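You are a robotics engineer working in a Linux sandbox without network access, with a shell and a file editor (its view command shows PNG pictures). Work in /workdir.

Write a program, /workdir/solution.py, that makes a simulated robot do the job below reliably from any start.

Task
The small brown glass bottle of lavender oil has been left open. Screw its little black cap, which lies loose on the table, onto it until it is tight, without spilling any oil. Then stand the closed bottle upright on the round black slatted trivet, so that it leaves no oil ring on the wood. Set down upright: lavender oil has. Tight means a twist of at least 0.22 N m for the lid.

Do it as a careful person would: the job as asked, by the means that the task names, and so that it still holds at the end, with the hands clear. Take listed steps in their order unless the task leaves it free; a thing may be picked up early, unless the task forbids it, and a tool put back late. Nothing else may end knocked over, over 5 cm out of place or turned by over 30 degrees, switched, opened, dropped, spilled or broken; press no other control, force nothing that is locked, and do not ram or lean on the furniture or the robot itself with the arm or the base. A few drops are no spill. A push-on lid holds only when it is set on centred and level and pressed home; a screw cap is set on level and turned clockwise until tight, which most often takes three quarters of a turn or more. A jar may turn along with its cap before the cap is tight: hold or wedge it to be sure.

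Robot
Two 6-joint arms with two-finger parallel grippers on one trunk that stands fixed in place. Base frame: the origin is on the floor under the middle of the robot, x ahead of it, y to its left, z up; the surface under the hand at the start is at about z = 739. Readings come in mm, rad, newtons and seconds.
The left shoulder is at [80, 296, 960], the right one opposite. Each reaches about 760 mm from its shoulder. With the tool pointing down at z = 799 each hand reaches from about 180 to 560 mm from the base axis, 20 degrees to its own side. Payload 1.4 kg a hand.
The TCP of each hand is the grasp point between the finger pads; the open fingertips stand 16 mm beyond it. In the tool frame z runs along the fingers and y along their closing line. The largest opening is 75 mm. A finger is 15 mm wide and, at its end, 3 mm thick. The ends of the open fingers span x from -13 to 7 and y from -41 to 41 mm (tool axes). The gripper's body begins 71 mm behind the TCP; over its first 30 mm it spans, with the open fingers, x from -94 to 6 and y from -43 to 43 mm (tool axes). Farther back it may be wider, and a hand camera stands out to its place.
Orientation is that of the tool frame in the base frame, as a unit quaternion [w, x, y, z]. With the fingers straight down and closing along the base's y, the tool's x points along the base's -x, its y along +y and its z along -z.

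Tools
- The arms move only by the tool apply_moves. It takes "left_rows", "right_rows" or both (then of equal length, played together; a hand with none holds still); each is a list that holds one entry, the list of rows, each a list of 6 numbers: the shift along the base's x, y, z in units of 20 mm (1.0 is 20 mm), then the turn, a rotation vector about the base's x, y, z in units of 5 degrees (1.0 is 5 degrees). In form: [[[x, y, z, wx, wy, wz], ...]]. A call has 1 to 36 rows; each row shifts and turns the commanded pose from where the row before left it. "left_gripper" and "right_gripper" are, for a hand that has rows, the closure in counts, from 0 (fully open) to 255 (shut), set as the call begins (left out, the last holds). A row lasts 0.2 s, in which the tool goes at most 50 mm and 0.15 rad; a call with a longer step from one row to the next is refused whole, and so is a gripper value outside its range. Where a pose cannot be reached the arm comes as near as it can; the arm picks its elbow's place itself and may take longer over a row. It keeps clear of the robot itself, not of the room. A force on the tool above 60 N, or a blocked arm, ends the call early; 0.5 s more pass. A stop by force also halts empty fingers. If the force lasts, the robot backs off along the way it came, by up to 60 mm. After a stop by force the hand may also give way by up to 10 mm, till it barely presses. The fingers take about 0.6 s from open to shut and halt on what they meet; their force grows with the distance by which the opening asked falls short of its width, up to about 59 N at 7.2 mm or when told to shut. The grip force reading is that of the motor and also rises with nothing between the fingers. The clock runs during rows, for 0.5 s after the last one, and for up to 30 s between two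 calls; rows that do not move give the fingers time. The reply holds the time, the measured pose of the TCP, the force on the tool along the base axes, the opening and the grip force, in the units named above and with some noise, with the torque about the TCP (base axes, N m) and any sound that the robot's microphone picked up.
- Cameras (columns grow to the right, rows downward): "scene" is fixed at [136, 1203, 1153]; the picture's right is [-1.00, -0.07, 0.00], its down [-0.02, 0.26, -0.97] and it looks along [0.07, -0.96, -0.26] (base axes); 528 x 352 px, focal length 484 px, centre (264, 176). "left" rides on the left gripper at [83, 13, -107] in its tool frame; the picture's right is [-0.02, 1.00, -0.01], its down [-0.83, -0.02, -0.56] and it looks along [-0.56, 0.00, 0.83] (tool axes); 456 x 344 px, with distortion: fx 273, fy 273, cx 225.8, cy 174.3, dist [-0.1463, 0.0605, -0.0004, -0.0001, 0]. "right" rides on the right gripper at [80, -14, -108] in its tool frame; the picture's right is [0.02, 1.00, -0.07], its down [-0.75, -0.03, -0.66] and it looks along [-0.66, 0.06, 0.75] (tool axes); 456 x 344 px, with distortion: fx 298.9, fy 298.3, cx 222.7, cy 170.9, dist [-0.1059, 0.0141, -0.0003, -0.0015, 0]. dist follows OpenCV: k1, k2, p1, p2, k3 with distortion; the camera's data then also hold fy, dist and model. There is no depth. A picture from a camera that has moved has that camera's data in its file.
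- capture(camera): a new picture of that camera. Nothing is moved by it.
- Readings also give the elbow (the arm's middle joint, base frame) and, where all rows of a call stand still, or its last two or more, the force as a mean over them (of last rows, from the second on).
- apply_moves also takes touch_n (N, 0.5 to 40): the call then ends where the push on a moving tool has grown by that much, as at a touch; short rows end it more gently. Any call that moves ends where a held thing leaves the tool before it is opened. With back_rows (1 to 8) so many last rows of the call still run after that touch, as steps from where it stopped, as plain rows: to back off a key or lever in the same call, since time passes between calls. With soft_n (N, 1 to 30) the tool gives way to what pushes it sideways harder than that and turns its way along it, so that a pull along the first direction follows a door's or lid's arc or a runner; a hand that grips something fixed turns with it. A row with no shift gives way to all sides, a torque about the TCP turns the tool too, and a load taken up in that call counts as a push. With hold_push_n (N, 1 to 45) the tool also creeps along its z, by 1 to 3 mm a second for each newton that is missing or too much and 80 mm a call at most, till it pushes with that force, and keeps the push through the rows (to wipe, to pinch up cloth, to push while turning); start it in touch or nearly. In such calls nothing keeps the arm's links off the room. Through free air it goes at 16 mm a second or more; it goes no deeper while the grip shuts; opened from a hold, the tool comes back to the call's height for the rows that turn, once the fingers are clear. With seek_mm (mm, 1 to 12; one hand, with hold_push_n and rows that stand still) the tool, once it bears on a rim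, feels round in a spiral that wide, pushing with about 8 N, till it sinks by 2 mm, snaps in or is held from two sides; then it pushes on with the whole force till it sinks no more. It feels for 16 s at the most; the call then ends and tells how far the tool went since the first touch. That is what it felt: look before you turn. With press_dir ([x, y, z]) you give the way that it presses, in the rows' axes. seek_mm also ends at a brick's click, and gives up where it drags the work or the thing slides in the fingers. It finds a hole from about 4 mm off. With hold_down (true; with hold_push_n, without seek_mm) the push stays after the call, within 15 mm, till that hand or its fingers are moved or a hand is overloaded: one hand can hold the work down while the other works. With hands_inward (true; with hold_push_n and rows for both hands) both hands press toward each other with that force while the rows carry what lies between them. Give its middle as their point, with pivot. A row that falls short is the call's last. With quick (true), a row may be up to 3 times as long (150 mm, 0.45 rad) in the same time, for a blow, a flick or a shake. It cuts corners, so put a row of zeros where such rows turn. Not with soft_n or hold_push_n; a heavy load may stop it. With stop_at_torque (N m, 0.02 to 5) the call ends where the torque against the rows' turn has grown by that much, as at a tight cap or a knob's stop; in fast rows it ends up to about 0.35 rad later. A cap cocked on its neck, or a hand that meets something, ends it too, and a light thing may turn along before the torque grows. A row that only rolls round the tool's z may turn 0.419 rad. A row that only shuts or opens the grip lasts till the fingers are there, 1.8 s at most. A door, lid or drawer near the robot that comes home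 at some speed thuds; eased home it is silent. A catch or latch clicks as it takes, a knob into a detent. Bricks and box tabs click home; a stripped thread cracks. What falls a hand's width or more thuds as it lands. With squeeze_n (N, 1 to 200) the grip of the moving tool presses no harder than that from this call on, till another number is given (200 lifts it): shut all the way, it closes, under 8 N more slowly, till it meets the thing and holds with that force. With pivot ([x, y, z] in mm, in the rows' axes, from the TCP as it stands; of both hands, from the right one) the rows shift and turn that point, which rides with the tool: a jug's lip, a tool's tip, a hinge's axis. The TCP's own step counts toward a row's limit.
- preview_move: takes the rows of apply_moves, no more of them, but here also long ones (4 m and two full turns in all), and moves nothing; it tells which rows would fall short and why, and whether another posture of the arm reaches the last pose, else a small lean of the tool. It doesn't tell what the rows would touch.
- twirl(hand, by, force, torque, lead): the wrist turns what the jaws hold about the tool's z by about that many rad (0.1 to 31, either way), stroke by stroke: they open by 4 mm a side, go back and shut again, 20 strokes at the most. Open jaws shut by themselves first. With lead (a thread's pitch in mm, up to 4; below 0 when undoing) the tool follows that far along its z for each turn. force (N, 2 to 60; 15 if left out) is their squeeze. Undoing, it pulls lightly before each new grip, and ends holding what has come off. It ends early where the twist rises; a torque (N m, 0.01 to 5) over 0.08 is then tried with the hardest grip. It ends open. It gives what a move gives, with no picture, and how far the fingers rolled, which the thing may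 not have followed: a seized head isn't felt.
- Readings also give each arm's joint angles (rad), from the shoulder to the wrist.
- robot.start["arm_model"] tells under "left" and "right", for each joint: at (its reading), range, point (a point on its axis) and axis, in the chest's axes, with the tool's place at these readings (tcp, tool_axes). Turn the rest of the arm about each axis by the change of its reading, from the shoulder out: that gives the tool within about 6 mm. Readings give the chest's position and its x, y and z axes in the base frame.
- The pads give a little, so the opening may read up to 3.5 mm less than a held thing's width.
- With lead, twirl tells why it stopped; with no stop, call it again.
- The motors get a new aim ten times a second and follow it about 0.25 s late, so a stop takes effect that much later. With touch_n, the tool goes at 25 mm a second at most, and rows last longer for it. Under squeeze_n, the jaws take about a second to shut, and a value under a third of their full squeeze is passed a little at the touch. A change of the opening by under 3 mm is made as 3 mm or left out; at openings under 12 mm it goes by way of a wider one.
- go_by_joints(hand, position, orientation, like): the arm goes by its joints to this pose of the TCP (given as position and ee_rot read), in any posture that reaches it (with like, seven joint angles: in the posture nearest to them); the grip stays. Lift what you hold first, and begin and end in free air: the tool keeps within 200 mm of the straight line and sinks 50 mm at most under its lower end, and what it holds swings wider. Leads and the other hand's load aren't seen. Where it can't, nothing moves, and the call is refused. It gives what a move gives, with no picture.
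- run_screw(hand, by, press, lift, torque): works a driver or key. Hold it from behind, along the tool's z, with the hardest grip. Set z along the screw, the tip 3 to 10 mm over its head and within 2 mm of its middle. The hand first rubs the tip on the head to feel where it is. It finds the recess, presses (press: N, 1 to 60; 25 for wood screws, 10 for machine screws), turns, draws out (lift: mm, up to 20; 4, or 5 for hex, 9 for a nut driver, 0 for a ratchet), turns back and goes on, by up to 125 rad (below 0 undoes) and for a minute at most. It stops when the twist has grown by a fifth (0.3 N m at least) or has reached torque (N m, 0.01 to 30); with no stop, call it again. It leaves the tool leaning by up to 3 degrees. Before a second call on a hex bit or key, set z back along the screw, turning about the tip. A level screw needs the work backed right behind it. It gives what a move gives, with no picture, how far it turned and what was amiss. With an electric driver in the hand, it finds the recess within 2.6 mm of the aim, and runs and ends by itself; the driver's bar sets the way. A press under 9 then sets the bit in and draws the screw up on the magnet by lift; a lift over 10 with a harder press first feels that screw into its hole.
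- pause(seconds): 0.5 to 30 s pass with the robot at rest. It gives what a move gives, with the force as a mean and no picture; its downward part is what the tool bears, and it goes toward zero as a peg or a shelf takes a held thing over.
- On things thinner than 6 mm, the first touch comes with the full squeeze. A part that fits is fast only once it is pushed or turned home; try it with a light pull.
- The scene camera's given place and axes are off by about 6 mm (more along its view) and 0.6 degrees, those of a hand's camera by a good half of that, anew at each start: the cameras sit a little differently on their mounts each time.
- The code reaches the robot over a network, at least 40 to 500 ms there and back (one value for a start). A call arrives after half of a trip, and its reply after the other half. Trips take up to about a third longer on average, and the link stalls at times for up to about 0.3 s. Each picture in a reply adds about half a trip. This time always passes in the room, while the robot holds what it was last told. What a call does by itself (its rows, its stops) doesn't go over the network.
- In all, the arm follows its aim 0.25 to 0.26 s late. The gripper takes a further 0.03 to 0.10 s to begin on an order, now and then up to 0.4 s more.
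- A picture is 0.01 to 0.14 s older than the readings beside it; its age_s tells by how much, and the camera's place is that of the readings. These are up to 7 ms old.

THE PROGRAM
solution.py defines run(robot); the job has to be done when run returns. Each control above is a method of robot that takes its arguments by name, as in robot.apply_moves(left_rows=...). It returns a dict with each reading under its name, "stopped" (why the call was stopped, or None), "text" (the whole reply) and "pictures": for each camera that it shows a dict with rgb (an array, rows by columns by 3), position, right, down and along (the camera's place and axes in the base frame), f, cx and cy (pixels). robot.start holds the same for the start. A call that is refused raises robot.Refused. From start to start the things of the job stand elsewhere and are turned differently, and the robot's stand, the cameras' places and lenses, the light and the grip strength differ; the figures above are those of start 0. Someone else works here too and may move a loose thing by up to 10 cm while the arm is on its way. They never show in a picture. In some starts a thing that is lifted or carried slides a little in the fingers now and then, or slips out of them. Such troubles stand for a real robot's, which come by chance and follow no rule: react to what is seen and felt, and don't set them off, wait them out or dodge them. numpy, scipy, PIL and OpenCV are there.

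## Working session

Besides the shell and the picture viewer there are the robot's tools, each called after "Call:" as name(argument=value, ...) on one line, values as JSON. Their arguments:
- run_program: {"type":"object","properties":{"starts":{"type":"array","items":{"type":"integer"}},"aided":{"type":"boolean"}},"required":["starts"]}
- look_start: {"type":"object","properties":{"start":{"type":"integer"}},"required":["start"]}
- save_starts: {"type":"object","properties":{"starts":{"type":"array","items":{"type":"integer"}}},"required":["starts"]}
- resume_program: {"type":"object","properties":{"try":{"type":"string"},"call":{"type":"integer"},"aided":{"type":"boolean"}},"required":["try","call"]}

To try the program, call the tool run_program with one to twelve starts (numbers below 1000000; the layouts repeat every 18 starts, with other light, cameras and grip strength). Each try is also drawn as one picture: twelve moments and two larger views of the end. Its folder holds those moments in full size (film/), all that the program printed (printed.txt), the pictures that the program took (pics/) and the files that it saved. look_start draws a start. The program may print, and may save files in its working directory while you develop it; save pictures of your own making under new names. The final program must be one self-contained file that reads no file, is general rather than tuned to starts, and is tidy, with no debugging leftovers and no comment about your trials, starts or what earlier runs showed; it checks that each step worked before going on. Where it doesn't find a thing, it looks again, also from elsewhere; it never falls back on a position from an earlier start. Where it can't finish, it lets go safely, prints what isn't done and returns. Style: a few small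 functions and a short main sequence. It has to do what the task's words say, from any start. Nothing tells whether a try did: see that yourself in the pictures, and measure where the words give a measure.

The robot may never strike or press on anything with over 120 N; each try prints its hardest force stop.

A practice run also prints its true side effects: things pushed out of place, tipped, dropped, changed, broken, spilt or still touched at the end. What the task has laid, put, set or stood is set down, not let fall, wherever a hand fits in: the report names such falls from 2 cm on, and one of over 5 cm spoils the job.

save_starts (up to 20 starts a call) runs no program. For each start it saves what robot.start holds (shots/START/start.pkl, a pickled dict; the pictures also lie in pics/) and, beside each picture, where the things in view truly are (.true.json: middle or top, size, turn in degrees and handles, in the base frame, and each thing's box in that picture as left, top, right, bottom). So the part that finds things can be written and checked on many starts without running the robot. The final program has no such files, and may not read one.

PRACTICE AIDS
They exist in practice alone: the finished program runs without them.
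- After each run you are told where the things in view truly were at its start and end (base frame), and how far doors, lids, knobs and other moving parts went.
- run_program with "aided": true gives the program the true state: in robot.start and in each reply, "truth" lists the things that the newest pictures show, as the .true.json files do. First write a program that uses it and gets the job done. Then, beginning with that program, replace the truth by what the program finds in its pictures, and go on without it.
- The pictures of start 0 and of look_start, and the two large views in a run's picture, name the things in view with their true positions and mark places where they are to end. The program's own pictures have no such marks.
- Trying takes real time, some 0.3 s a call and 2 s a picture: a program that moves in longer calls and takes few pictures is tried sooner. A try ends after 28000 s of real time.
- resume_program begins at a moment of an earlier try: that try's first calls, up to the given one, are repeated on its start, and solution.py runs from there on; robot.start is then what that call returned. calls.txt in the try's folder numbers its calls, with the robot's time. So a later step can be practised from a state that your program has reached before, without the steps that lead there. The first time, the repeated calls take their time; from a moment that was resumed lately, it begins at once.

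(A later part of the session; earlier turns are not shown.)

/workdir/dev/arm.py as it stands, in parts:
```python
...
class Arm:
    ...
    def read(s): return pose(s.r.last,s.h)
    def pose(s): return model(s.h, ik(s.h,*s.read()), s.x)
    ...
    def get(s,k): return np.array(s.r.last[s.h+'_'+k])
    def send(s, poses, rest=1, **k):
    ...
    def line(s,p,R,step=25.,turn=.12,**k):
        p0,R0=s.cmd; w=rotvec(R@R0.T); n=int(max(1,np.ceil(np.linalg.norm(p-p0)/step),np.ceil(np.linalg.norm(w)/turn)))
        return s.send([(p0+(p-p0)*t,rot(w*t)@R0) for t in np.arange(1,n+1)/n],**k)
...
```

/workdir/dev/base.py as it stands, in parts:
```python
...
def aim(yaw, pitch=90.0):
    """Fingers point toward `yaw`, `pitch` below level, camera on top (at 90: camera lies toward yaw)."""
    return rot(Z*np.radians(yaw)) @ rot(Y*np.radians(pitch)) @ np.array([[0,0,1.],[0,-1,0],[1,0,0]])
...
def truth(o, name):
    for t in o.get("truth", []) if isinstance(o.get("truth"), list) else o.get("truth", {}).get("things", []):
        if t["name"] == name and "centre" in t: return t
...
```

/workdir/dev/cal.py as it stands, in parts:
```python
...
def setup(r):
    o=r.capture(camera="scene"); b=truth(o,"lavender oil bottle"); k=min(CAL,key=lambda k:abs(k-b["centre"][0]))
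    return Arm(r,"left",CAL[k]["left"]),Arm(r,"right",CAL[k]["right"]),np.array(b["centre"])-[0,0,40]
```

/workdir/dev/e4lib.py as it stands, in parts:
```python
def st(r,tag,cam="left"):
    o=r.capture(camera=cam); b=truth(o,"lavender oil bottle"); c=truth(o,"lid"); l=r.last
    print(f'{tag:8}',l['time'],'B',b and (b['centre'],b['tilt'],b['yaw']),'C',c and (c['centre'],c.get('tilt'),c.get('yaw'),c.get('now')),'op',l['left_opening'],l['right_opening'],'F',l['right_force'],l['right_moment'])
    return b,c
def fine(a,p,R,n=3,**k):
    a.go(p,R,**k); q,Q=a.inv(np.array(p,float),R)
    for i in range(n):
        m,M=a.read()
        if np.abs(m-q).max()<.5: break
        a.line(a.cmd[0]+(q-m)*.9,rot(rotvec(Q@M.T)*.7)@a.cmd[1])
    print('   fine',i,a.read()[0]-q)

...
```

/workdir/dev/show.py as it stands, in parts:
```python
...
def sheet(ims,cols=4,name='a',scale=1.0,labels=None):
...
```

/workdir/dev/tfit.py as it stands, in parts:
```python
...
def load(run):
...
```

```bash
cd /workdir && cat dev/base.py dev/vis0.py dev/arm.py
```

```text
import pickle, time
import numpy as np, cv2
from scipy.spatial.transform import Rotation as Rot
np.set_printoptions(precision=2, suppress=True, linewidth=170)
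SIDE = {"left": 1.0, "right": -1.0}
X, Y, Z = np.eye(3)
def rot(v): return cv2.Rodrigues(np.asarray(v, float))[0]
def rotvec(R): return Rot.from_matrix(R).as_rotvec()
def quat2R(q): return Rot.from_quat([q[1], q[2], q[3], q[0]]).as_matrix()
def aim(yaw, pitch=90.0):
    """Fingers point toward `yaw`, `pitch` below level, camera on top (at 90: camera lies toward yaw)."""
    return rot(Z*np.radians(yaw)) @ rot(Y*np.radians(pitch)) @ np.array([[0,0,1.],[0,-1,0],[1,0,0]])
class Log:
    def __init__(s, robot):
        s.r = robot; s.log = [("start", {}, robot.start)]; s.last = robot.start; s.Refused = robot.Refused; s.start = robot.start
    def __getattr__(s, n):
        def f(**k):
            o = getattr(s.r, n)(**k); s.log.append((n, k, o))
            if "left_position" in o: s.last = o
            return o
        return f
    def save(s): pickle.dump(s.log, open("log.pkl", "wb"))
def pose(o, h): return np.array(o[h+"_position"]), quat2R(o[h+"_ee_rot"])
def rows_to(dp, dw, step=25., turn=0.12):
    n = int(max(1, np.ceil(np.linalg.norm(dp)/step), np.ceil(np.linalg.norm(dw)/turn)))
    return [list(map(float, np.r_[dp/20/n, np.degrees(dw)/5/n]))]*n
def goto(r, h, p, R, n=1, **k):
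    for i in range(n):
        p0, R0 = pose(r.last, h)
        rows = rows_to(p-p0, rotvec(R@R0.T))
        for j in range(0, len(rows), 35):
            o = r.apply_moves(**{h+"_rows": [rows[j:j+35]+[[0.]*6]]}, **k)
        p1, R1 = pose(o, h)
        if o["stopped"] or np.abs(p1-p).max()>30: print(h, "goto", p, "err", p1-p, np.degrees(rotvec(R1@R.T)), o["stopped"], o[h+"_force"], o[h+"_moment"])
    return o
T0 = np.array([[0,0,1.],[0,1,0],[-1,0,0]])
LO = np.array([-2.5,-1.536,0.035-np.pi/2,-1.536,-1.536,-2.059]); HI = np.array([2.5,2.059,3.054-np.pi/2,1.536,1.536,2.059])
def angles(o, h):
    q = o[h+"_joint angles"]; s = SIDE[h]
    return np.array([-s*q[0], q[1], q[3]-np.pi/2, q[4], s*(q[5]-np.pi/2), -s*q[6]])
LINKS = np.array([[20,0,0],[0,0,264],[245,0,60],[74,0,0],[0,0,0],[166.4,0,-44.]])
AXES = [Z,Y,Y,Y,Z,X]
def chain(h, a):
    p = np.array([60, 300*SIDE[h], 960.]); R = np.eye(3); P=[]; A=[]
    for ax, l, q in zip(AXES, LINKS, a):
        P.append(p); A.append(R@ax); R = R@rot(ax*q); p = p+R@l
    return p, R@T0, np.array(P), np.array(A)
def ik(h, p, R):
    w = p-166.4*R[:,2]-44*R[:,0]-[60,300*SIDE[h],960]
    a1 = np.arctan2(w[1], w[0]); M = rot(-Z*a1)@R@T0.T
    a5 = np.arcsin(np.clip(M[1,0],-1,1)); phi = np.arctan2(-M[2,0], M[0,0]); a6 = np.arctan2(-M[1,2], M[1,1])
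    r = np.hypot(w[0], w[1])-20-74*np.cos(phi); z = w[2]+74*np.sin(phi); d = np.hypot(r, z); f = np.hypot(245,60)
    c = (d*d-264**2-f*f)/(2*264*f)
    if abs(c) > 1: return None
    b = np.arccos(c); a2 = np.arctan2(r, z)-np.arctan2(f*np.sin(b), 264+f*np.cos(b)); a3 = b-np.arctan2(245,60)
    return np.array([a1,a2,a3,phi-a2-a3,a5,a6])
def margin(h,p,R):
    a = ik(h,p,R)
    return -9 if a is None else min((a-LO).min(), (HI-a).min())
def truth(o, name):
    for t in o.get("truth", []) if isinstance(o.get("truth"), list) else o.get("truth", {}).get("things", []):
        if t["name"] == name and "centre" in t: return t
import traceback
def run(robot):
    r = Log(robot)
    try: main(r)
    except Exception: print(traceback.format_exc()[-700:])
    r.save()
from scipy.optimize import least_squares
from scipy.ndimage import map_coordinates, gaussian_filter
def camR(p): return np.array([p['right'],p['down'],p['along']]).T
def proj(p,P,c=None,R=None):
    c=p['position'] if c is None else c; R=camR(p) if R is None else R
    q=(np.asarray(P,float)-c)@R; x=q[...,0]/q[...,2]; y=q[...,1]/q[...,2]
    k1,k2,p1,p2,k3=p.get('dist',[0]*5); r=x*x+y*y; g=1+k1*r+k2*r*r+k3*r**3
    return np.stack([p['f']*(x*g+2*p1*x*y+p2*(r+2*x*x))+p['cx'],p.get('fy',p['f'])*(y*g+p1*(r+2*y*y)+2*p2*x*y)+p['cy']],-1)
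def ray(p,u):
    K=np.array([[p['f'],0,p['cx']],[0,p.get('fy',p['f']),p['cy']],[0,0,1]])
    x=cv2.undistortPoints(np.array(u,float).reshape(-1,1,2),K,np.array(p.get('dist',[0]*5),float)).reshape(-1,2)
    d=np.c_[x,np.ones(len(x))]@camR(p).T
    return (d/np.linalg.norm(d,axis=1)[:,None]).reshape(np.shape(u)[:-1]+(3,))
def lathe(c,prof,n=48):
    a=np.linspace(0,2*np.pi,n,endpoint=False)
    return np.array([[c[0]+r*np.cos(t),c[1]+r*np.sin(t),c[2]+z] for r,z in prof for t in a])
CAP=lathe([0,0,0],[(12,0),(12,17),(11,18)])
BOT=lathe([0,0,0],[(14.5,0),(16,2),(16,50),(9,62),(8.5,80)])
def boxfit(o,h,name):
    t=truth(o,name); p=o['pictures'][h]; M=CAP if name=='lid' else BOT
    c=np.array(t['centre'])-[0,0,t['size'][2]/2]
    def f(x):
        u=proj(p,M+x); return np.r_[np.r_[u.min(0),u.max(0)]-t['box'],(x-c)/30]
    return least_squares(f,c).x
def samp(g,u): return map_coordinates(g,[u[...,1]-.5,u[...,0]-.5],order=1,mode='nearest')
def capfit(p,x):
    g=gaussian_filter(p['rgb'].astype(float)@[.5,.4,.1],0.6)
    for rad in (6,3,2):
        u=proj(p,CAP+x); idx=cv2.convexHull(u.astype(np.float32),returnPoints=False)[:,0]; j=np.roll(idx,-1)
        d=u[j]-u[idx]; n=d[:,::-1]*[1,-1]/np.linalg.norm(d,axis=1)[:,None]; n*=np.sign(((u[idx]-u.mean(0))*n).sum(1))[:,None]
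        P=(CAP[idx]+CAP[j])/2; u=proj(p,P+x); s=np.arange(-rad,rad+.01,.1); uu=u[:,None]+s[None,:,None]*n[:,None]
        e=samp(g,uu+n[:,None]*.8)-samp(g,uu-n[:,None]*.8); m=u+s[e.argmax(1)][:,None]*n; ok=e.max(1)>15
        x=least_squares(lambda x:((proj(p,P+x)-m)*n).sum(1)[ok],x,loss='soft_l1',f_scale=.5).x
    return x
def blobfit(p,c):
    g=np.log(p['rgb'].astype(float)@[.5,.4,.1]+20); d=np.linalg.norm(c+[0,0,9]-p['position']); r=p['f']*13/d
    k=int(r*1.6)+1; yy,xx=np.mgrid[-k:k+1,-k:k+1]; rr=np.hypot(xx,yy); a=np.arctan2(yy,xx)
    inner=(rr<r*.75).astype(float); gi=cv2.filter2D(g,-1,inner/inner.sum()); S=[]
    for t in np.arange(6)*np.pi/3:
        m=((rr>r*1.2)&(rr<r*1.5)&(np.cos(a-t)>.87)).astype(float); S.append(cv2.filter2D(g,-1,m/m.sum())-gi)
    S=np.min(S,0)+np.mean(S,0); u=proj(p,c+[0,0,9]); yy,xx=np.indices(g.shape); S[np.hypot(xx-u[0],yy-u[1])>45]=-9
    v,u=np.unravel_index(S.argmax(),S.shape)
    return p['position']+ray(p,[u+.5,v+.5])*d-[0,0,9]
DEAD = np.radians([.25,.7,.8,.5,.35,.35])
def model(h, a, x):
    """true tcp pose from read angles; x = base shift(3), base rot(2), offsets(6) in deg"""
    p,R,P,A = chain(h,a); c = P[5]+R[:,2]*55
    sag = np.zeros(6)
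    for j in (3,4): 
        g = 1.15*9.81e-3*np.cross(c-P[j],-Z)@A[j]; sag[j] = SAG[j-3]*g+0.11*np.tanh(g/.03)
    p,R,P,A = chain(h,a+np.radians(x[5:11]+sag)); B = rot(np.radians([x[3],x[4],0]))
    return P[0]+x[:3]+B@(p-P[0]), B@R
SAG=[.6,.6]
class Arm:
    def __init__(s, r, h, x=None):
        s.r=r; s.h=h; s.x=np.zeros(11) if x is None else np.array(x,float); s.cmd=pose(r.last,h)
    def read(s): return pose(s.r.last,s.h)
    def pose(s): return model(s.h, ik(s.h,*s.read()), s.x)
    def inv(s,p,R):
        q,Q=p,R
        for _ in range(4):
            t,T=model(s.h,ik(s.h,q,Q),s.x); q=q+p-t; Q=R@T.T@Q
        return q,Q
    def get(s,k): return np.array(s.r.last[s.h+'_'+k])
    def send(s, poses, rest=1, **k):
        rows=[]
        for p,R in poses:
            rows.append([float(v) for v in np.r_[(p-s.cmd[0])/20,np.degrees(rotvec(R@s.cmd[1].T))/5]]); s.cmd=(p,R)
        rows+=[[0.]*6]*rest
        if 'gripper' in k: k[s.h+'_gripper']=k.pop('gripper')
        for j in range(0,len(rows),36):
            o=s.r.apply_moves(**{s.h+'_rows':[rows[j:j+36]]},**k)
            ex=extra(o)
            if o['stopped'] or ex: print('!!',s.h,o['stopped'],ex)
            if o['stopped']: s.cmd=s.read(); break
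        return o
    def line(s,p,R,step=25.,turn=.12,**k):
        p0,R0=s.cmd; w=rotvec(R@R0.T); n=int(max(1,np.ceil(np.linalg.norm(p-p0)/step),np.ceil(np.linalg.norm(w)/turn)))
        return s.send([(p0+(p-p0)*t,rot(w*t)@R0) for t in np.arange(1,n+1)/n],**k)
    def go(s,p,R,fine=0,v=False,**k):
        q,Q=s.inv(np.array(p,float),R); o=s.line(q,Q,**k); want=ik(s.h,q,Q)
        for i in range(fine):
            if v: print('   fine',s.read()[0]-q,np.degrees(rotvec(s.read()[1]@Q.T)))
            if np.abs(s.read()[0]-q).max()<.4: break
            a=ik(s.h,*s.read()); lag=ik(s.h,*s.cmd)-a; e=want-a
            lag=np.where((np.abs(e)>np.radians(.08))&(lag*np.sign(e)<.6*DEAD),.7*DEAD*np.sign(e),lag)
            o=s.line(*chain(s.h,want+lag)[:2])
        if v: print('   end ',s.read()[0]-q,np.degrees(rotvec(s.read()[1]@Q.T)))
        return o
    def grip(s,mm,**k): return s.send([],gripper=int(round(255*(1-mm/75))),**k)
def extra(o): return [l for l in o['text'].split('\n') if not l.startswith(('left_','right_','time','chest','taken','right joints','left joints','stops so far'))]
```

```bash
cd /workdir && cat dev/cal.py dev/e4lib.py dev/e4.py dev/show.py
```

```text
CAL={392: {'left': [3.08, 0.87, 0.8, -0.17, -1.35, -0.05, 1.06, 0.52, 0.1, -0.2, 0.17], 'right': [16.79, -3.26, -6.58, 0.36, -1.65, -0.05, 2.35, -1.58, 5.51, 1.51, -3.89]}, 344: {'left': [0.58, 1.43, -1.34, 0.35, -0.76, 0.43, 0.32, 0.18, -0.05, -1.88, 0.85], 'right': [1.6, -0.07, -3.23, -0.0, -1.1, 0.49, 0.57, 0.06, 0.57, -1.66, 3.25]}, 384: {'left': [0.38, -4.02, -2.08, -0.24, -1.23, -0.94, 1.0, 0.04, 0.08, 3.2, 1.09], 'right': [-2.16, -2.07, -3.37, -0.49, -0.43, -0.34, -0.33, 0.29, -0.63, 1.29, 2.63]}, 489: {'left': [-4.85, 0.89, 0.95, 0.05, -1.32, 0.02, 0.82, 0.32, -1.48, 0.05, -1.36], 'right': [-2.08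, 0.51, -1.24, -0.37, -0.4, -0.55, 0.1, -0.27, 0.03, 1.23, -0.01]}, 398: {'left': [-10.5, -1.42, -0.78, -0.22, -1.17, -0.37, 0.94, -0.22, -2.25, 1.52, -1.26], 'right': [6.72, 1.38, -4.13, -0.05, -1.18, 0.34, 0.64, 0.22, 1.54, -0.93, -0.27]}}
def setup(r):
    o=r.capture(camera="scene"); b=truth(o,"lavender oil bottle"); k=min(CAL,key=lambda k:abs(k-b["centre"][0]))
    return Arm(r,"left",CAL[k]["left"]),Arm(r,"right",CAL[k]["right"]),np.array(b["centre"])-[0,0,40]
def st(r,tag,cam="left"):
    o=r.capture(camera=cam); b=truth(o,"lavender oil bottle"); c=truth(o,"lid"); l=r.last
    print(f'{tag:8}',l['time'],'B',b and (b['centre'],b['tilt'],b['yaw']),'C',c and (c['centre'],c.get('tilt'),c.get('yaw'),c.get('now')),'op',l['left_opening'],l['right_opening'],'F',l['right_force'],l['right_moment'])
    return b,c
def fine(a,p,R,n=3,**k):
    a.go(p,R,**k); q,Q=a.inv(np.array(p,float),R)
    for i in range(n):
        m,M=a.read()
        if np.abs(m-q).max()<.5: break
        a.line(a.cmd[0]+(q-m)*.9,rot(rotvec(Q@M.T)*.7)@a.cmd[1])
    print('   fine',i,a.read()[0]-q)

G=np.array([-3,0,10.])
def orbit(a,deg,step=5,dz=0,**k):
    p,R=a.cmd; t,T=model(a.h,ik(a.h,p,R),a.x); c=t+T@G; n=int(np.ceil(abs(deg)/step)); P=[]
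    for i in range(1,n+1):
        Q=rot(Z*np.radians(deg*i/n))@T; P.append(a.inv(c-Q@G+Z*dz*i/n,Q))
    return a.send(P,**k)
def prep(r,off=(0,0)):
    L,R,b=setup(r); tz=b[2]
    c=np.array(truth(r.capture(camera="scene"),"lid")["centre"])
    L.go([350,220,960],aim(200,80)); Q=aim(170,70); R.go(c+[20,0,150],Q); R.grip(45); fine(R,c-Q@G+[0,0,25],Q); R.line(R.cmd[0]-[0,0,25],R.cmd[1],step=8); R.grip(0); print(Q.T@(c-R.pose()[0]))
    R.go(c+[0,0,80],Q); R.go(c+[20,-100,130],Q)
    H=aim(252,40); p=b+[0,0,42]-H[:,2]*8
    L.go(p+[0,0,130],H); L.go(p+[0,0,10],H); fine(L,p,H); st(r,'pre')
    L.grip(0); st(r,'held')
    Q=aim(160,70); top=b+[0,0,89]-Q@G
    R.go(top+[-10,-50,25],Q); R.go(top+[0,0,15],Q); B,C=st(r,'above',"right"); r.capture(camera="scene")
    d=np.array(B['centre'])+[*off,54]-C['centre']; fine(R,R.pose()[0]+d,Q); B,C=st(r,'near',"right"); r.capture(camera="left")
    return L,R,b
def main(r):
    L,R,b=prep(r)
    for i in range(5):
        R.line(R.cmd[0]-[0,0,4],R.cmd[1]); st(r,'down',"right")
    r.capture(camera="scene")
    for k in range(5):
        for i in range(2):
            orbit(R,-30); st(r,'turn',"right")
        r.capture(camera="scene")
        if k==0: R.line(R.read()[0],R.cmd[1])
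        R.grip(36); st(r,'open'); orbit(R,60,7); R.grip(0)
import sys,pickle,numpy as np,cv2
def pics(run):
    L=pickle.load(open(f'/workdir/runs/{run}/log.pkl','rb'))
    return [(i,c,p) for i,(n,k,o) in enumerate(L) for c,p in o.get('pictures',{}).items()]
def sheet(ims,cols=4,name='a',scale=1.0,labels=None):
    h=max(i.shape[0] for i in ims);w=max(i.shape[1] for i in ims)
    rows=(len(ims)+cols-1)//cols
    m=np.zeros((rows*h,cols*w,3),np.uint8)
    for k,i in enumerate(ims):
        if i.ndim==2: i=np.dstack([i]*3)
        m[k//cols*h:k//cols*h+i.shape[0],k%cols*w:k%cols*w+i.shape[1]]=i
        if labels: cv2.putText(m,str(labels[k]),(k%cols*w+3,k//cols*h+16),0,0.55,(0,255,255),2)
    if scale!=1: m=cv2.resize(m,None,fx=scale,fy=scale,interpolation=cv2.INTER_AREA if scale<1 else cv2.INTER_CUBIC)
    cv2.imwrite(f'/workdir/v/{name}.png',m[:,:,::-1])
if __name__=='__main__':
    P=pics(sys.argv[1]); sl=eval('np.s_['+(sys.argv[2] if len(sys.argv)>2 else ':')+']')
    P=P[sl] if isinstance(sl,slice) else [P[i] for i in sl]
    sheet([p['rgb'] for i,c,p in P],cols=int(sys.argv[4]) if len(sys.argv)>4 else 4,scale=float(sys.argv[3]) if len(sys.argv)>3 else 0.7,labels=[f'{i}{c[0]}' for i,c,p in P])
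```

```bash
cd /workdir/dev && cat > t1.py <<'E'
import pickle,numpy as np,cv2,sys
from show import sheet
ims=[];lab=[]
for s in range(18):
    o=pickle.load(open(f'/workdir/shots/{s}/start.pkl','rb'))
    ims.append(o['pictures']['scene']['rgb']);lab.append(s)
sheet(ims,cols=4,scale=0.9,labels=lab)
print({k:(v if k!='rgb' else v.shape) for k,v in o['pictures']['left'].items()})
print(o.keys())
E
python3 t1.py
```

```text
{'position': array([ 188.2,  450.5, 1085.8]), 'right': array([0.0855, 0.9958, 0.0337]), 'down': array([ 0.7497, -0.0866,  0.6561]), 'along': array([ 0.6562, -0.0309, -0.7539]), 'f': 264.0, 'cx': 225.7, 'cy': 166.7, 'fy': 264.4, 'dist': array([-0.0815,  0.0113,  0.0016,  0.0015,  0.    ]), 'model': 'radial', 'age_s': 0.039, 'rgb': (344, 456, 3)}
dict_keys(['stopped', 'text', 'time', 'left_position', 'left_ee_rot', 'left_force', 'left_moment', 'left_opening', 'left_finger_force', 'left_joint angles', 'left_elbow', 'right_position', 'right_ee_rot', 'right_force', 'right_moment', 'right_opening', 'right_finger_force', 'right_joint angles', 'right_elbow', 'chest position', 'chest axes', 'pictures', 'arm_model'])
```

View /workdir/v/a.png

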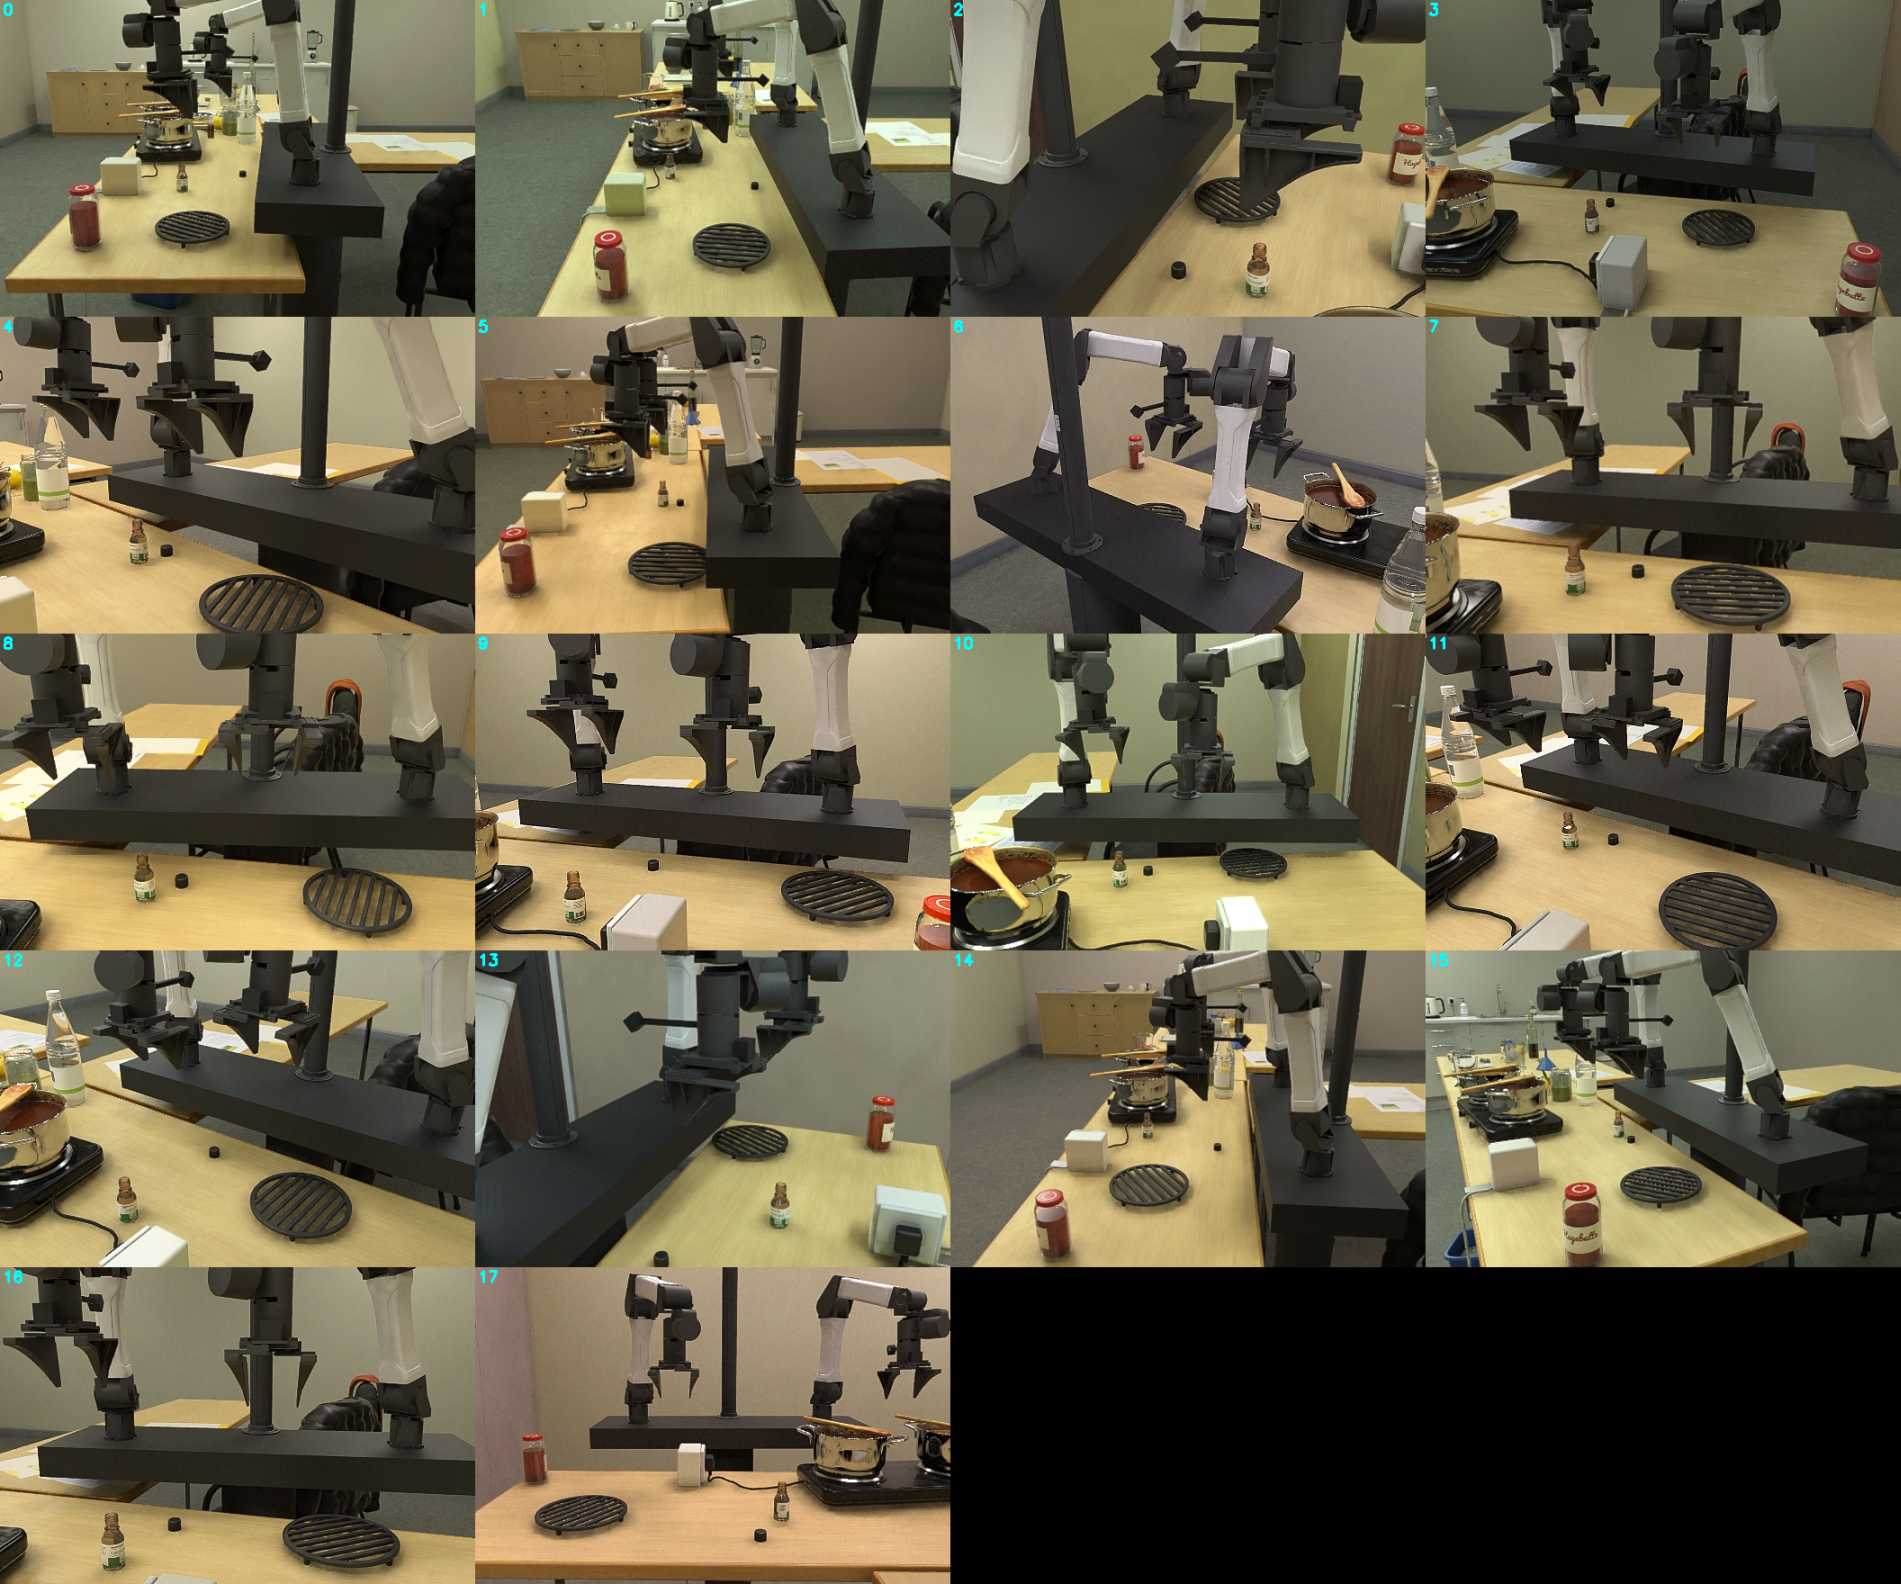

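```bash
cd /workdir/dev && python3 show.py 012_start21 0:16 1.0 4
```

```text
(no output)
```

View /workdir/v/a.png

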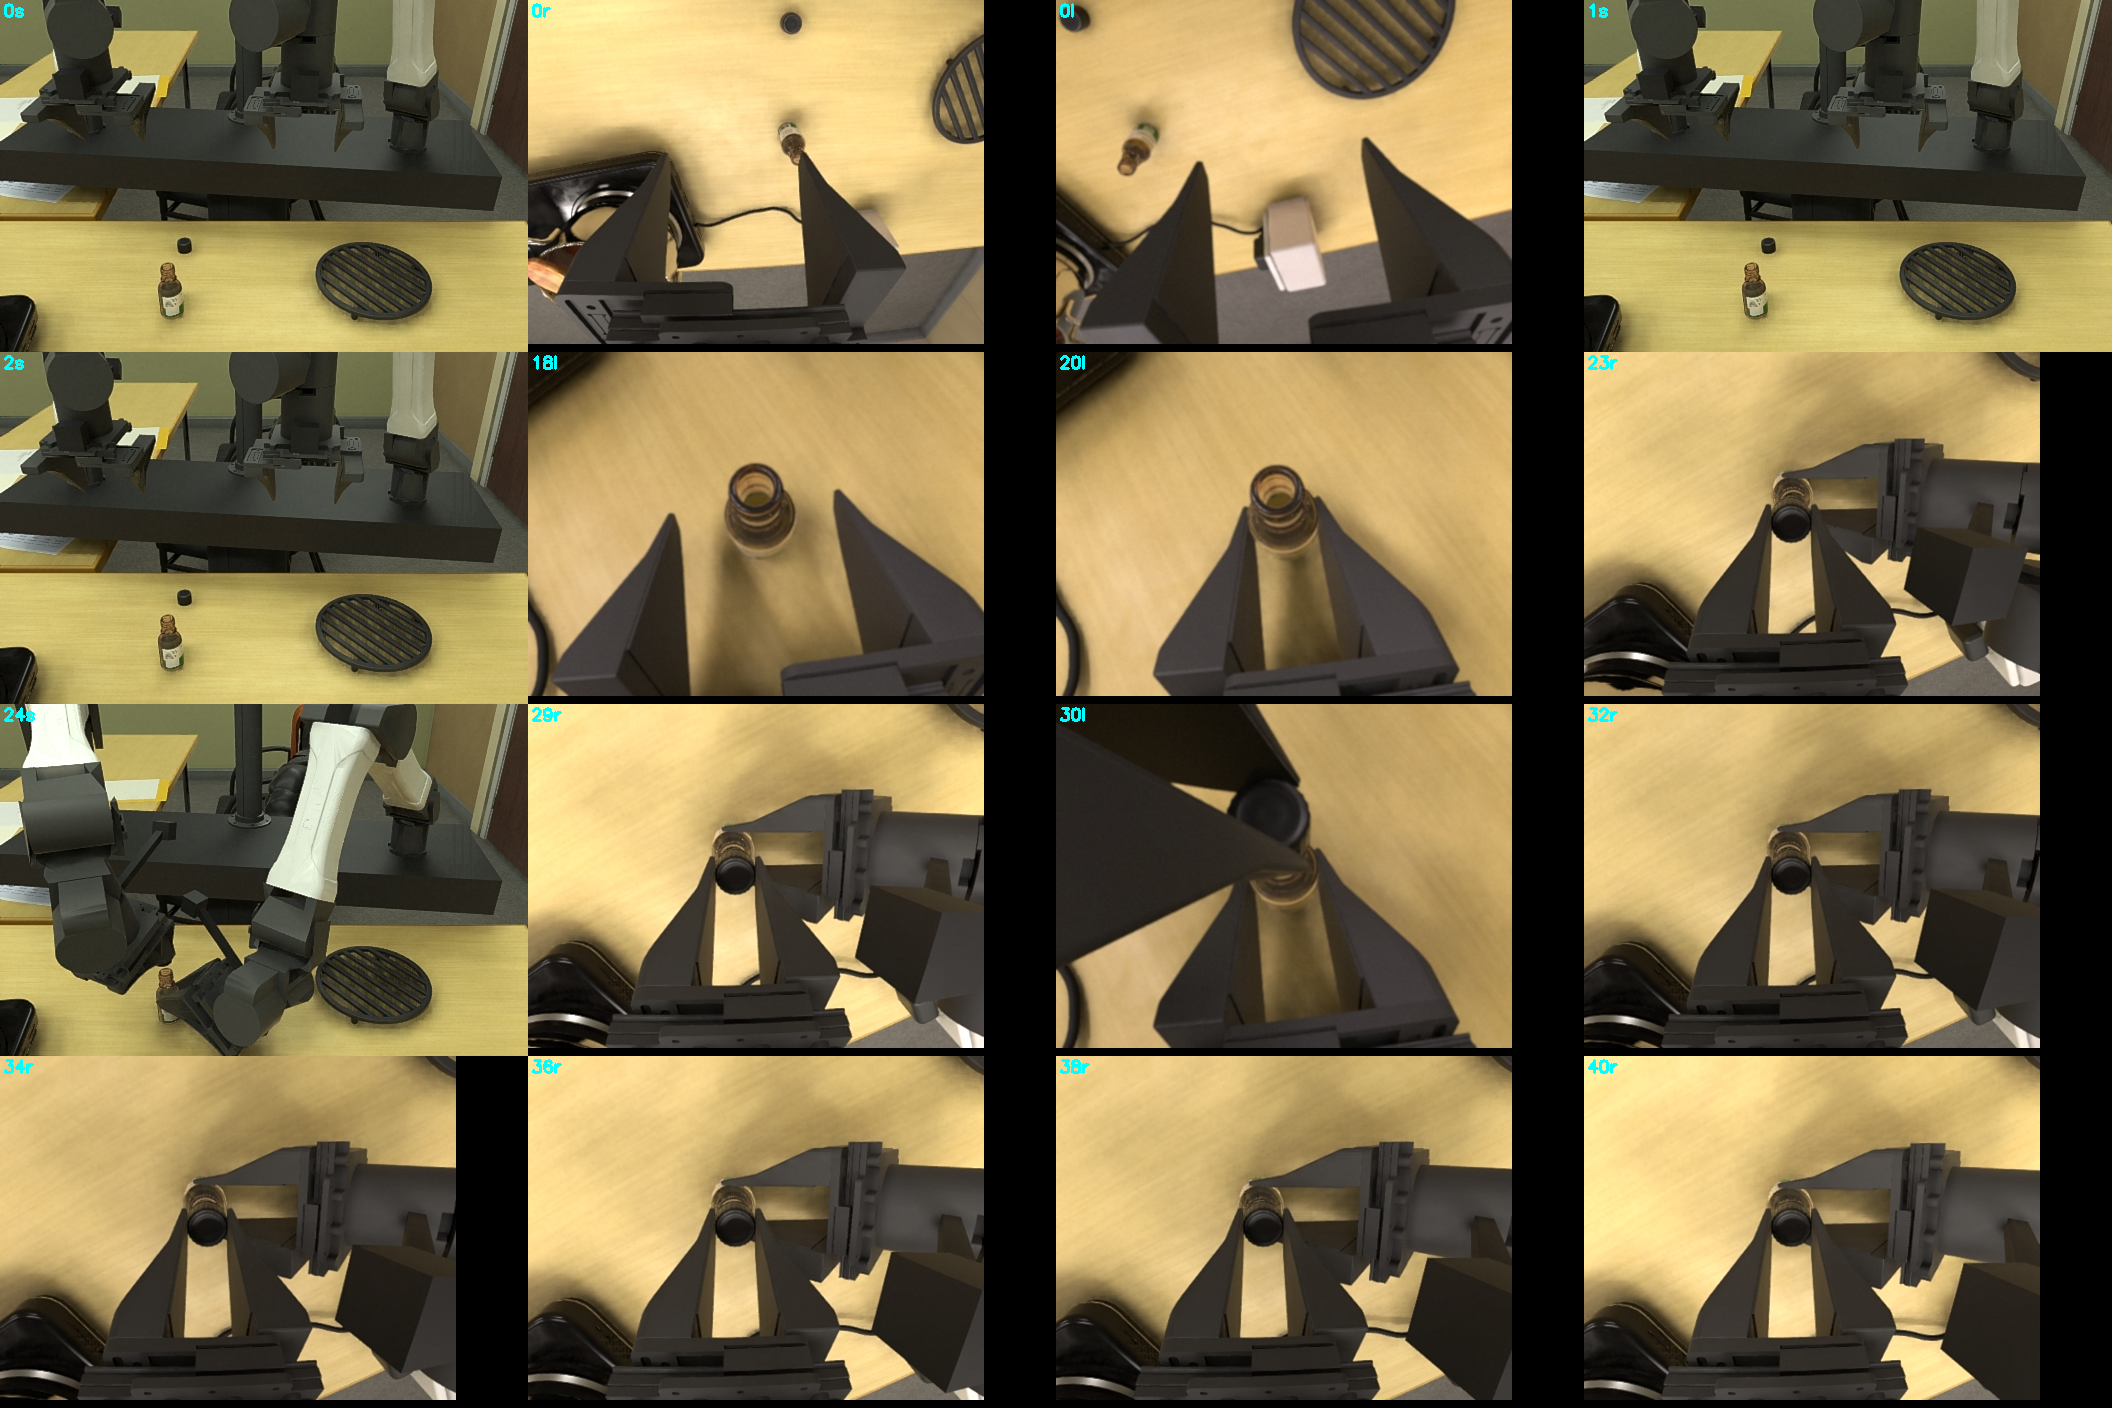

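```bash
cd /workdir && sed -n 25,45p runs/012_start21/calls.txt | cut -c1-150; cat runs/012_start21/printed.txt | cut -c1-200 | head -30
cat > dev/e5.py <<'E'
def main(r):
    r.pause(seconds=.5)
    L,R,b=setup(r)
    B,C=st(r,'start',"right"); Q=aim(160,70)
    for off in [(2,0),(0,3),(-3,0),(0,-4),(4,0),(0,5.5)]:
        d=np.array(B['centre'])+[*off,54]-C['centre']; fine(R,R.pose()[0]+d,Q); B,C=st(r,'near',"right"); print('OFF',off,np.array(C['centre'])-B['centre'])
        top=R.cmd
        for dz in (12,6,6):
            R.line(R.cmd[0]-[0,0,dz],R.cmd[1],step=3); o=r.capture(camera="right"); B=truth(o,"lavender oil bottle"); C=truth(o,"lid"); print('   ',np.array(C['centre'])-B['centre'],B['tilt'],C.get('tilt'),R.get('force'),R.cmd[0]-R.read()[0])
        R.line(R.cmd[0]+[0,0,32],R.cmd[1],step=5); B,C=st(r,'up',"right")
E
cat dev/base.py dev/vis0.py dev/arm.py dev/cal.py dev/e4lib.py dev/e5.py > solution.py
```

```text
25 27.8 s apply_moves
26 28.8 s apply_moves
27 29.8 s apply_moves
28 30.7 s apply_moves
29 30.8 s capture
30 30.9 s capture
31 31.9 s apply_moves
32 32.0 s capture
33 33.0 s apply_moves
34 33.1 s capture
35 34.1 s apply_moves
36 34.2 s capture
37 35.2 s apply_moves
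38 35.3 s capture
39 36.3 s apply_moves
40 36.3 s capture
41 36.4 s capture
42 38.5 s apply_moves
43 38.5 s capture
44 40.5 s apply_moves
45 40.6 s capture
   fine 2 [-0.59 -0.04 -0.57]
[-2.82 -1.69 10.83]
   fine 1 [ 0.21  0.04 -0.4 ]
pre      21.9 B ([392.0, -47.0, 776.0], 0, -150.0) C ([268.0, -164.0, 859.0], 0, 63.0, None) op 75.0 22.5 F [1.7, 1.1, -1.5] [0.06, 0.02, -0.05]
held     23.1 B ([395.0, -49.0, 776.0], 0, -150.0) C ([268.0, -164.0, 859.0], 0, 63.0, None) op 30.3 22.5 F [0.7, 0.8, -2.1] [0.01, -0.03, -0.07]
above    26.6 B ([395.0, -49.0, 776.0], 0, -150.0) C ([394.0, -51.0, 841.0], 1, 53.0, None) op 30.3 22.5 F [-10.6, -4.5, -0.7] [-0.01, -0.11, -0.03]
   fine 2 [1.3  0.75 0.1 ]
near     30.7 B ([395.0, -49.0, 776.0], 0, -150.0) C ([396.0, -48.0, 830.0], 0, 53.0, None) op 30.3 22.5 F [1.7, 0.3, -0.1] [-0.05, -0.02, 0.01]
down     31.9 B ([395.0, -49.0, 776.0], 0, -150.0) C ([396.0, -48.0, 828.0], 0, 53.0, None) op 30.3 22.5 F [1.0, 0.3, 1.4] [-0.05, 0.02, -0.02]
down     33.0 B ([395.0, -49.0, 776.0], 0, -150.0) C ([396.0, -48.0, 825.0], 0, 53.0, None) op 30.3 22.5 F [0.0, -1.1, 2.1] [-0.06, -0.02, 0.02]
down     34.1 B ([395.0, -49.0, 776.0], 0, -150.0) C ([396.0, -48.0, 821.0], 0, 53.0, None) op 30.3 22.5 F [-0.5, 0.3, 1.3] [-0.08, -0.01, 0.03]
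down     35.2 B ([395.0, -49.0, 776.0], 0, -150.0) C ([396.0, -48.0, 817.0], 0, 53.0, None) op 30.3 22.5 F [0.3, -0.3, 1.2] [-0.07, -0.04, 0.03]
down     36.3 B ([395.0, -49.0, 776.0], 0, -150.0) C ([395.0, -48.0, 814.0], 0, 53.0, None) op 30.3 22.5 F [-1.5, -1.5, 0.8] [-0.02, 0.15, 0.05]
turn     38.5 B ([395.0, -49.0, 776.0], 0, -150.0) C ([395.0, -48.0, 814.0], 0, 23.0, None) op 30.3 22.5 F [4.9, 1.7, 3.7] [-0.29, -0.06, 0.01]
turn     40.5 B ([395.0, -49.0, 776.0], 0, -150.0) C ([395.0, -49.0, 813.0], 0, -7.0, None) op 30.3 22.5 F [2.7, 0.6, 3.6] [-0.47, 0.05, 0.02]
open     42.5 B ([395.0, -49.0, 776.0], 0, -150.0) C ([395.0, -48.0, 813.0], 0, -7.0, None) op 30.3 35.4 F [0.3, 0.4, -0.4] [0.01, 0.0, -0.03]
turn     48.3 B ([395.0, -48.0, 776.0], 0, -150.0) C ([395.0, -48.0, 813.0], 1, -35.0, None) op 30.3 22.8 F [4.6, 0.3, 2.8] [-0.07, -0.12, 0.09]
turn     50.3 B ([395.0, -48.0, 776.0], 1, -150.0) C ([395.0, -48.0, 813.0], 1, -66.0, None) op 30.3 22.8 F [4.5, 1.0, 3.1] [-0.35, -0.03, 0.05]
open     51.6 B ([395.0, -48.0, 776.0], 1, -150.0) C ([396.0, -48.0, 813.0], 1, -66.0, None) op 30.3 35.7 F [1.9, -0.4, 1.1] [0.02, 0.05, 0.11]
turn     57.2 B ([395.0, -48.0, 776.0], 1, -150.0) C ([395.0, -48.0, 812.0], 1, -95.0, None) op 30.3 22.5 F [-0.3, -1.5, 3.2] [-0.07, -0.06, 0.03]
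turn     59.3 B ([395.0, -48.0, 776.0], 1, -150.0) C ([396.0, -48.0, 812.0], 1, -125.0, None) op 30.3 22.5 F [4.1, 1.1, 2.9] [-0.43, 0.01, -0.02]
open     60.3 B ([395.0, -48.0, 776.0], 1, -150.0) C ([396.0, -48.0, 812.0], 1, -125.0, None) op 30.3 35.4 F [1.6, 0.8, 1.8] [-0.08, 0.04, 0.01]
turn     65.9 B ([394.0, -48.0, 776.0], 1, -150.0) C ([395.0, -48.0, 812.0], 1, -154.0, None) op 30.3 22.5 F [5.0, 1.8, 1.2] [-0.14, -0.15, 0.02]
turn     68.0 B ([394.0, -48.0, 776.0], 1, -150.0) C ([395.0, -48.0, 811.0], 1, 176.0, None) op 30.3 22.5 F [4.3, 0.9, 2.0] [-0.37, -0.02, 0.05]
open     69.2 B ([395.0, -48.0, 776.0], 1, -150.0) C ([395.0, -48.0, 811.0], 1, 176.0, None) op 30.3 35.7 F [2.5, -0.1, -0.1] [-0.02, 0.06, 0.04]
turn     74.8 B ([394.0, -48.0, 776.0], 1, -150.0) C ([394.0, -48.0, 811.0], 1, 148.0, None) op 30.3 22.5 F [4.8, 1.4, 2.2] [-0.21, -0.07, 0.17]
turn     76.9 B ([389.0, -49.0, 777.0], 3, -154.0) C ([388.0, -48.0, 811.0], 2, 138.0, None) op 30.0 22.5 F [5.0, -1.0, 4.0] [-0.41, -0.02, 1.36]
open     78.3 B ([392.0, -50.0, 777.0], 0, -152.0) C ([392.0, -49.0, 811.0], 0, 142.0, None) op 30.0 35.4 F [1.5, 0.3, -0.4] [-0.06, 0.04, 0.07]
```

Call:
resume_program(try="012_start21", call=28, aided=true)

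```text
start 21: the program ran to its end; ended at 95 s after 81 calls; force stops 0; side effects: lavender oil is still touched; lavender oil/cap is still touched; picture: runs/013_start21/film.png
truly, at the start (base frame, mm): lavender oil bottle middle [392.0, -47.0, 776.0], turned -150.0 degrees; trivet top [301.0, 231.0, 754.0], turned -135.0 degrees; lid middle [251.0, -67.0, 745.0], turned 63.0 degrees; trivet middle [301.0, 231.0, 745.0], turned -135.0 degrees; wooden spoon middle [598.0, -272.0, 899.0], turned -139.0 degrees; small cooking pot middle [555.0, -283.0, 848.0], turned 97.0 degrees; double hot plate plug middle [588.0, 77.0, 789.0], turned 7.0 degrees; double hot plate cord middle [562.0, -44.0, 746.0]
truly, at the end (base frame, mm): lavender oil bottle middle [394.0, -49.0, 776.0], turned -150.0 degrees; trivet top [301.0, 231.0, 754.0], turned -135.0 degrees; lid middle [396.0, -43.0, 837.0], turned 53.0 degrees; double hot plate cord middle [562.0, -44.0, 746.0]; double hot plate plug middle [588.0, 77.0, 789.0], turned 7.0 degrees; small cooking pot middle [555.0, -283.0, 848.0], turned 97.0 degrees; trivet middle [301.0, 231.0, 745.0], turned -135.0 degrees; double hot plate middle [591.0, -422.0, 769.0], turned 104.0 degrees
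0], 0, 53.0, None) op 30.3 22.5 F [-3.1, -1.9, -0.4] [0.1, -0.03, 0.03]
OFF (0, 3) [ 0.  3. 55.]
    [ 3.  5. 50.] 0 1 [-0.7  0.2  0.8] [ 1.69 -1.29 -3.17]
    [ 3.  5. 49.] 0 1 [ 1.5 -0.7  2.1] [ 1.49 -1.69 -8.07]
    [ 2.  5. 49.] 0 1 [3.9 0.  4.9] [  1.29  -1.79 -13.77]
up       53.0 B ([395.0, -49.0, 776.0], 0, -150.0) C ([394.0, -46.0, 836.0], 0, 53.0, None) op 30.3 22.5 F [-1.1, -1.5, -1.3] [0.05, -0.01, 0.01]
   fine 2 [-1.5  -0.53 -2.49]
near     57.0 B ([395.0, -49.0, 776.0], 0, -150.0) C ([391.0, -48.0, 827.0], 0, 53.0, None) op 30.3 22.5 F [5.7, 3.2, -0.5] [0.02, 0.02, -0.03]
OFF (-3, 0) [-4.  1. 51.]
    [-4.  0. 49.] 0 0 [6.6 3.4 1.7] [ 4.82 -1.49 -1.68]
    [-4.  0. 49.] 0 0 [7.3 3.4 3.8] [ 4.62 -1.99 -7.18]
    [-4.  0. 50.] 0 1 [8.7 3.7 6.9] [  5.02  -2.79 -12.48]
up       63.5 B ([395.0, -48.0, 776.0], 0, -150.0) C ([391.0, -50.0, 833.0], 1, 53.0, None) op 30.3 22.5 F [0.3, 0.5, -1.7] [0.06, 0.01, 0.01]
   fine 2 [-0.96 -0.39 -0.95]
near     67.5 B ([395.0, -49.0, 776.0], 0, -150.0) C ([393.0, -51.0, 830.0], 0, 53.0, None) op 30.3 22.5 F [-3.6, -0.8, -1.2] [0.06, -0.03, 0.02]
OFF (0, -4) [-2. -2. 54.]
    [ 2.  0. 50.] 0 1 [2.1 1.1 1.7] [ 1.25 -4.03 -5.44]
    [ 2. -1. 50.] 0 1 [2.7 1.6 4.3] [  1.65  -4.23 -10.94]
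    [ 1.  0. 49.] 0 1 [2.9 2.3 6. ] [  1.65  -4.73 -16.14]
up       74.0 B ([395.0, -49.0, 776.0], 0, -150.0) C ([394.0, -53.0, 833.0], 0, 53.0, None) op 30.3 22.5 F [-0.5, -1.0, -2.7] [0.03, 0.02, -0.02]
   fine 2 [-0.09  0.59 -0.52]
near     78.0 B ([395.0, -49.0, 776.0], 0, -150.0) C ([399.0, -49.0, 831.0], 0, 53.0, None) op 30.3 22.5 F [-2.9, -1.7, 0.6] [0.03, 0.0, -0.01]
OFF (4, 0) [ 4.  0. 55.]
    [ 5.  0. 49.] 0 0 [ 2.3 -1.3  4.2] [-0.05 -1.24 -7.54]
    [ 5.  0. 49.] 0 0 [3.7 1.3 5.1] [ -0.15  -1.44 -13.14]
    [ 5.  1. 49.] 0 1 [5.3 0.8 6.7] [ -0.15  -1.84 -18.44]
up       84.6 B ([395.0, -49.0, 776.0], 0, -150.0) C ([395.0, -49.0, 832.0], 1, 53.0, None) op 30.3 22.5 F [-2.1, -1.8, -1.5] [0.11, 0.02, -0.03]
   fine 2 [ 0.98  0.18 -1.26]
near     88.7 B ([395.0, -49.0, 776.0], 0, -150.0) C ([397.0, -43.0, 829.0], 0, 53.0, None) op 30.0 22.5 F [10.0, 5.0, -0.2] [0.05, 0.1, -0.01]
OFF (0, 5.5) [ 2.  6. 53.]
    [ 3.  6. 49.] 0 0 [5.9 2.9 1.6] [ 3.68 -0.9  -1.19]
    [ 3.  6. 49.] 0 1 [-1.3 -2.   4. ] [ 3.88 -0.9  -6.59]
    [ 3.  6. 49.] 0 1 [5.6 2.5 5. ] [  3.48  -1.2  -12.29]
up       95.2 B ([394.0, -49.0, 776.0], 0, -150.0) C ([396.0, -43.0, 837.0], 0, 53.0, None) op 30.0 22.5 F [-1.3, -0.3, -0.7] [0.07, -0.01, -0.03]
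```

```bash
cd /workdir && head -9 runs/013_start21/printed.txt | cut -c1-170
cat > dev/e5.py <<'E'
def rel(r,R,tag):
    o=r.capture(camera="right"); B=truth(o,"lavender oil bottle"); C=truth(o,"lid"); print(tag,r.last['time'],np.array(C['centre'])-B['centre'],B['centre'],B['tilt'],C.get('tilt'),R.get('force'),R.read()[0]); return B,C
def main(r):
    r.pause(seconds=.5)
    L,R,b=setup(r)
    B,C=rel(r,R,'start'); Q=aim(160,70)
    for off in [(2.5,0),(-3,0),(0,-4),(3,3)]:
        d=np.array(B['centre'])+[*off,52]-C['centre']; fine(R,R.pose()[0]+d,Q); B,C=rel(r,R,'near')
        R.send([],rest=3,hold_push_n=8,seek_mm=6,press_dir=[0,0,-1]); B,C=rel(r,R,'seek')
        R.cmd=R.read()
        R.line(R.cmd[0]+[0,0,25],R.cmd[1],step=5); B,C=rel(r,R,'up')
E
cat dev/base.py dev/vis0.py dev/arm.py dev/cal.py dev/e4lib.py dev/e5.py > solution.py
```

```text
start    31.8 B ([395.0, -49.0, 776.0], 0, -150.0) C ([396.0, -48.0, 830.0], 0, 53.0, None) op 30.3 22.5 F [2.1, 0.5, 0.7] [-0.05, -0.02, 0.03]
   fine 2 [ 0.88  0.25 -1.25]
near     36.0 B ([395.0, -49.0, 776.0], 0, -150.0) C ([397.0, -48.0, 829.0], 0, 53.0, None) op 30.3 22.5 F [0.4, 1.4, 0.2] [-0.03, -0.02, 0.0]
OFF (2, 0) [ 2.  1. 53.]
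    [ 2.  2. 49.] 0 0 [3.3 1.8 3.3] [ 1.06 -1.63 -7.52]
    [ 2.  2. 49.] 0 1 [3.7 1.7 5.3] [  1.26  -2.23 -12.72]
    [ 2.  1. 50.] 0 1 [6.2 1.4 7.5] [  1.46  -2.83 -18.32]
up       42.5 B ([395.0, -49.0, 776.0], 0, -150.0) C ([395.0, -49.0, 831.0], 1, 52.0, None) op 30.3 22.5 F [0.0, -0.7, -1.1] [0.07, 0.01, -0.02]
   fine 2 [ 0.45 -0.08  0.53]
```

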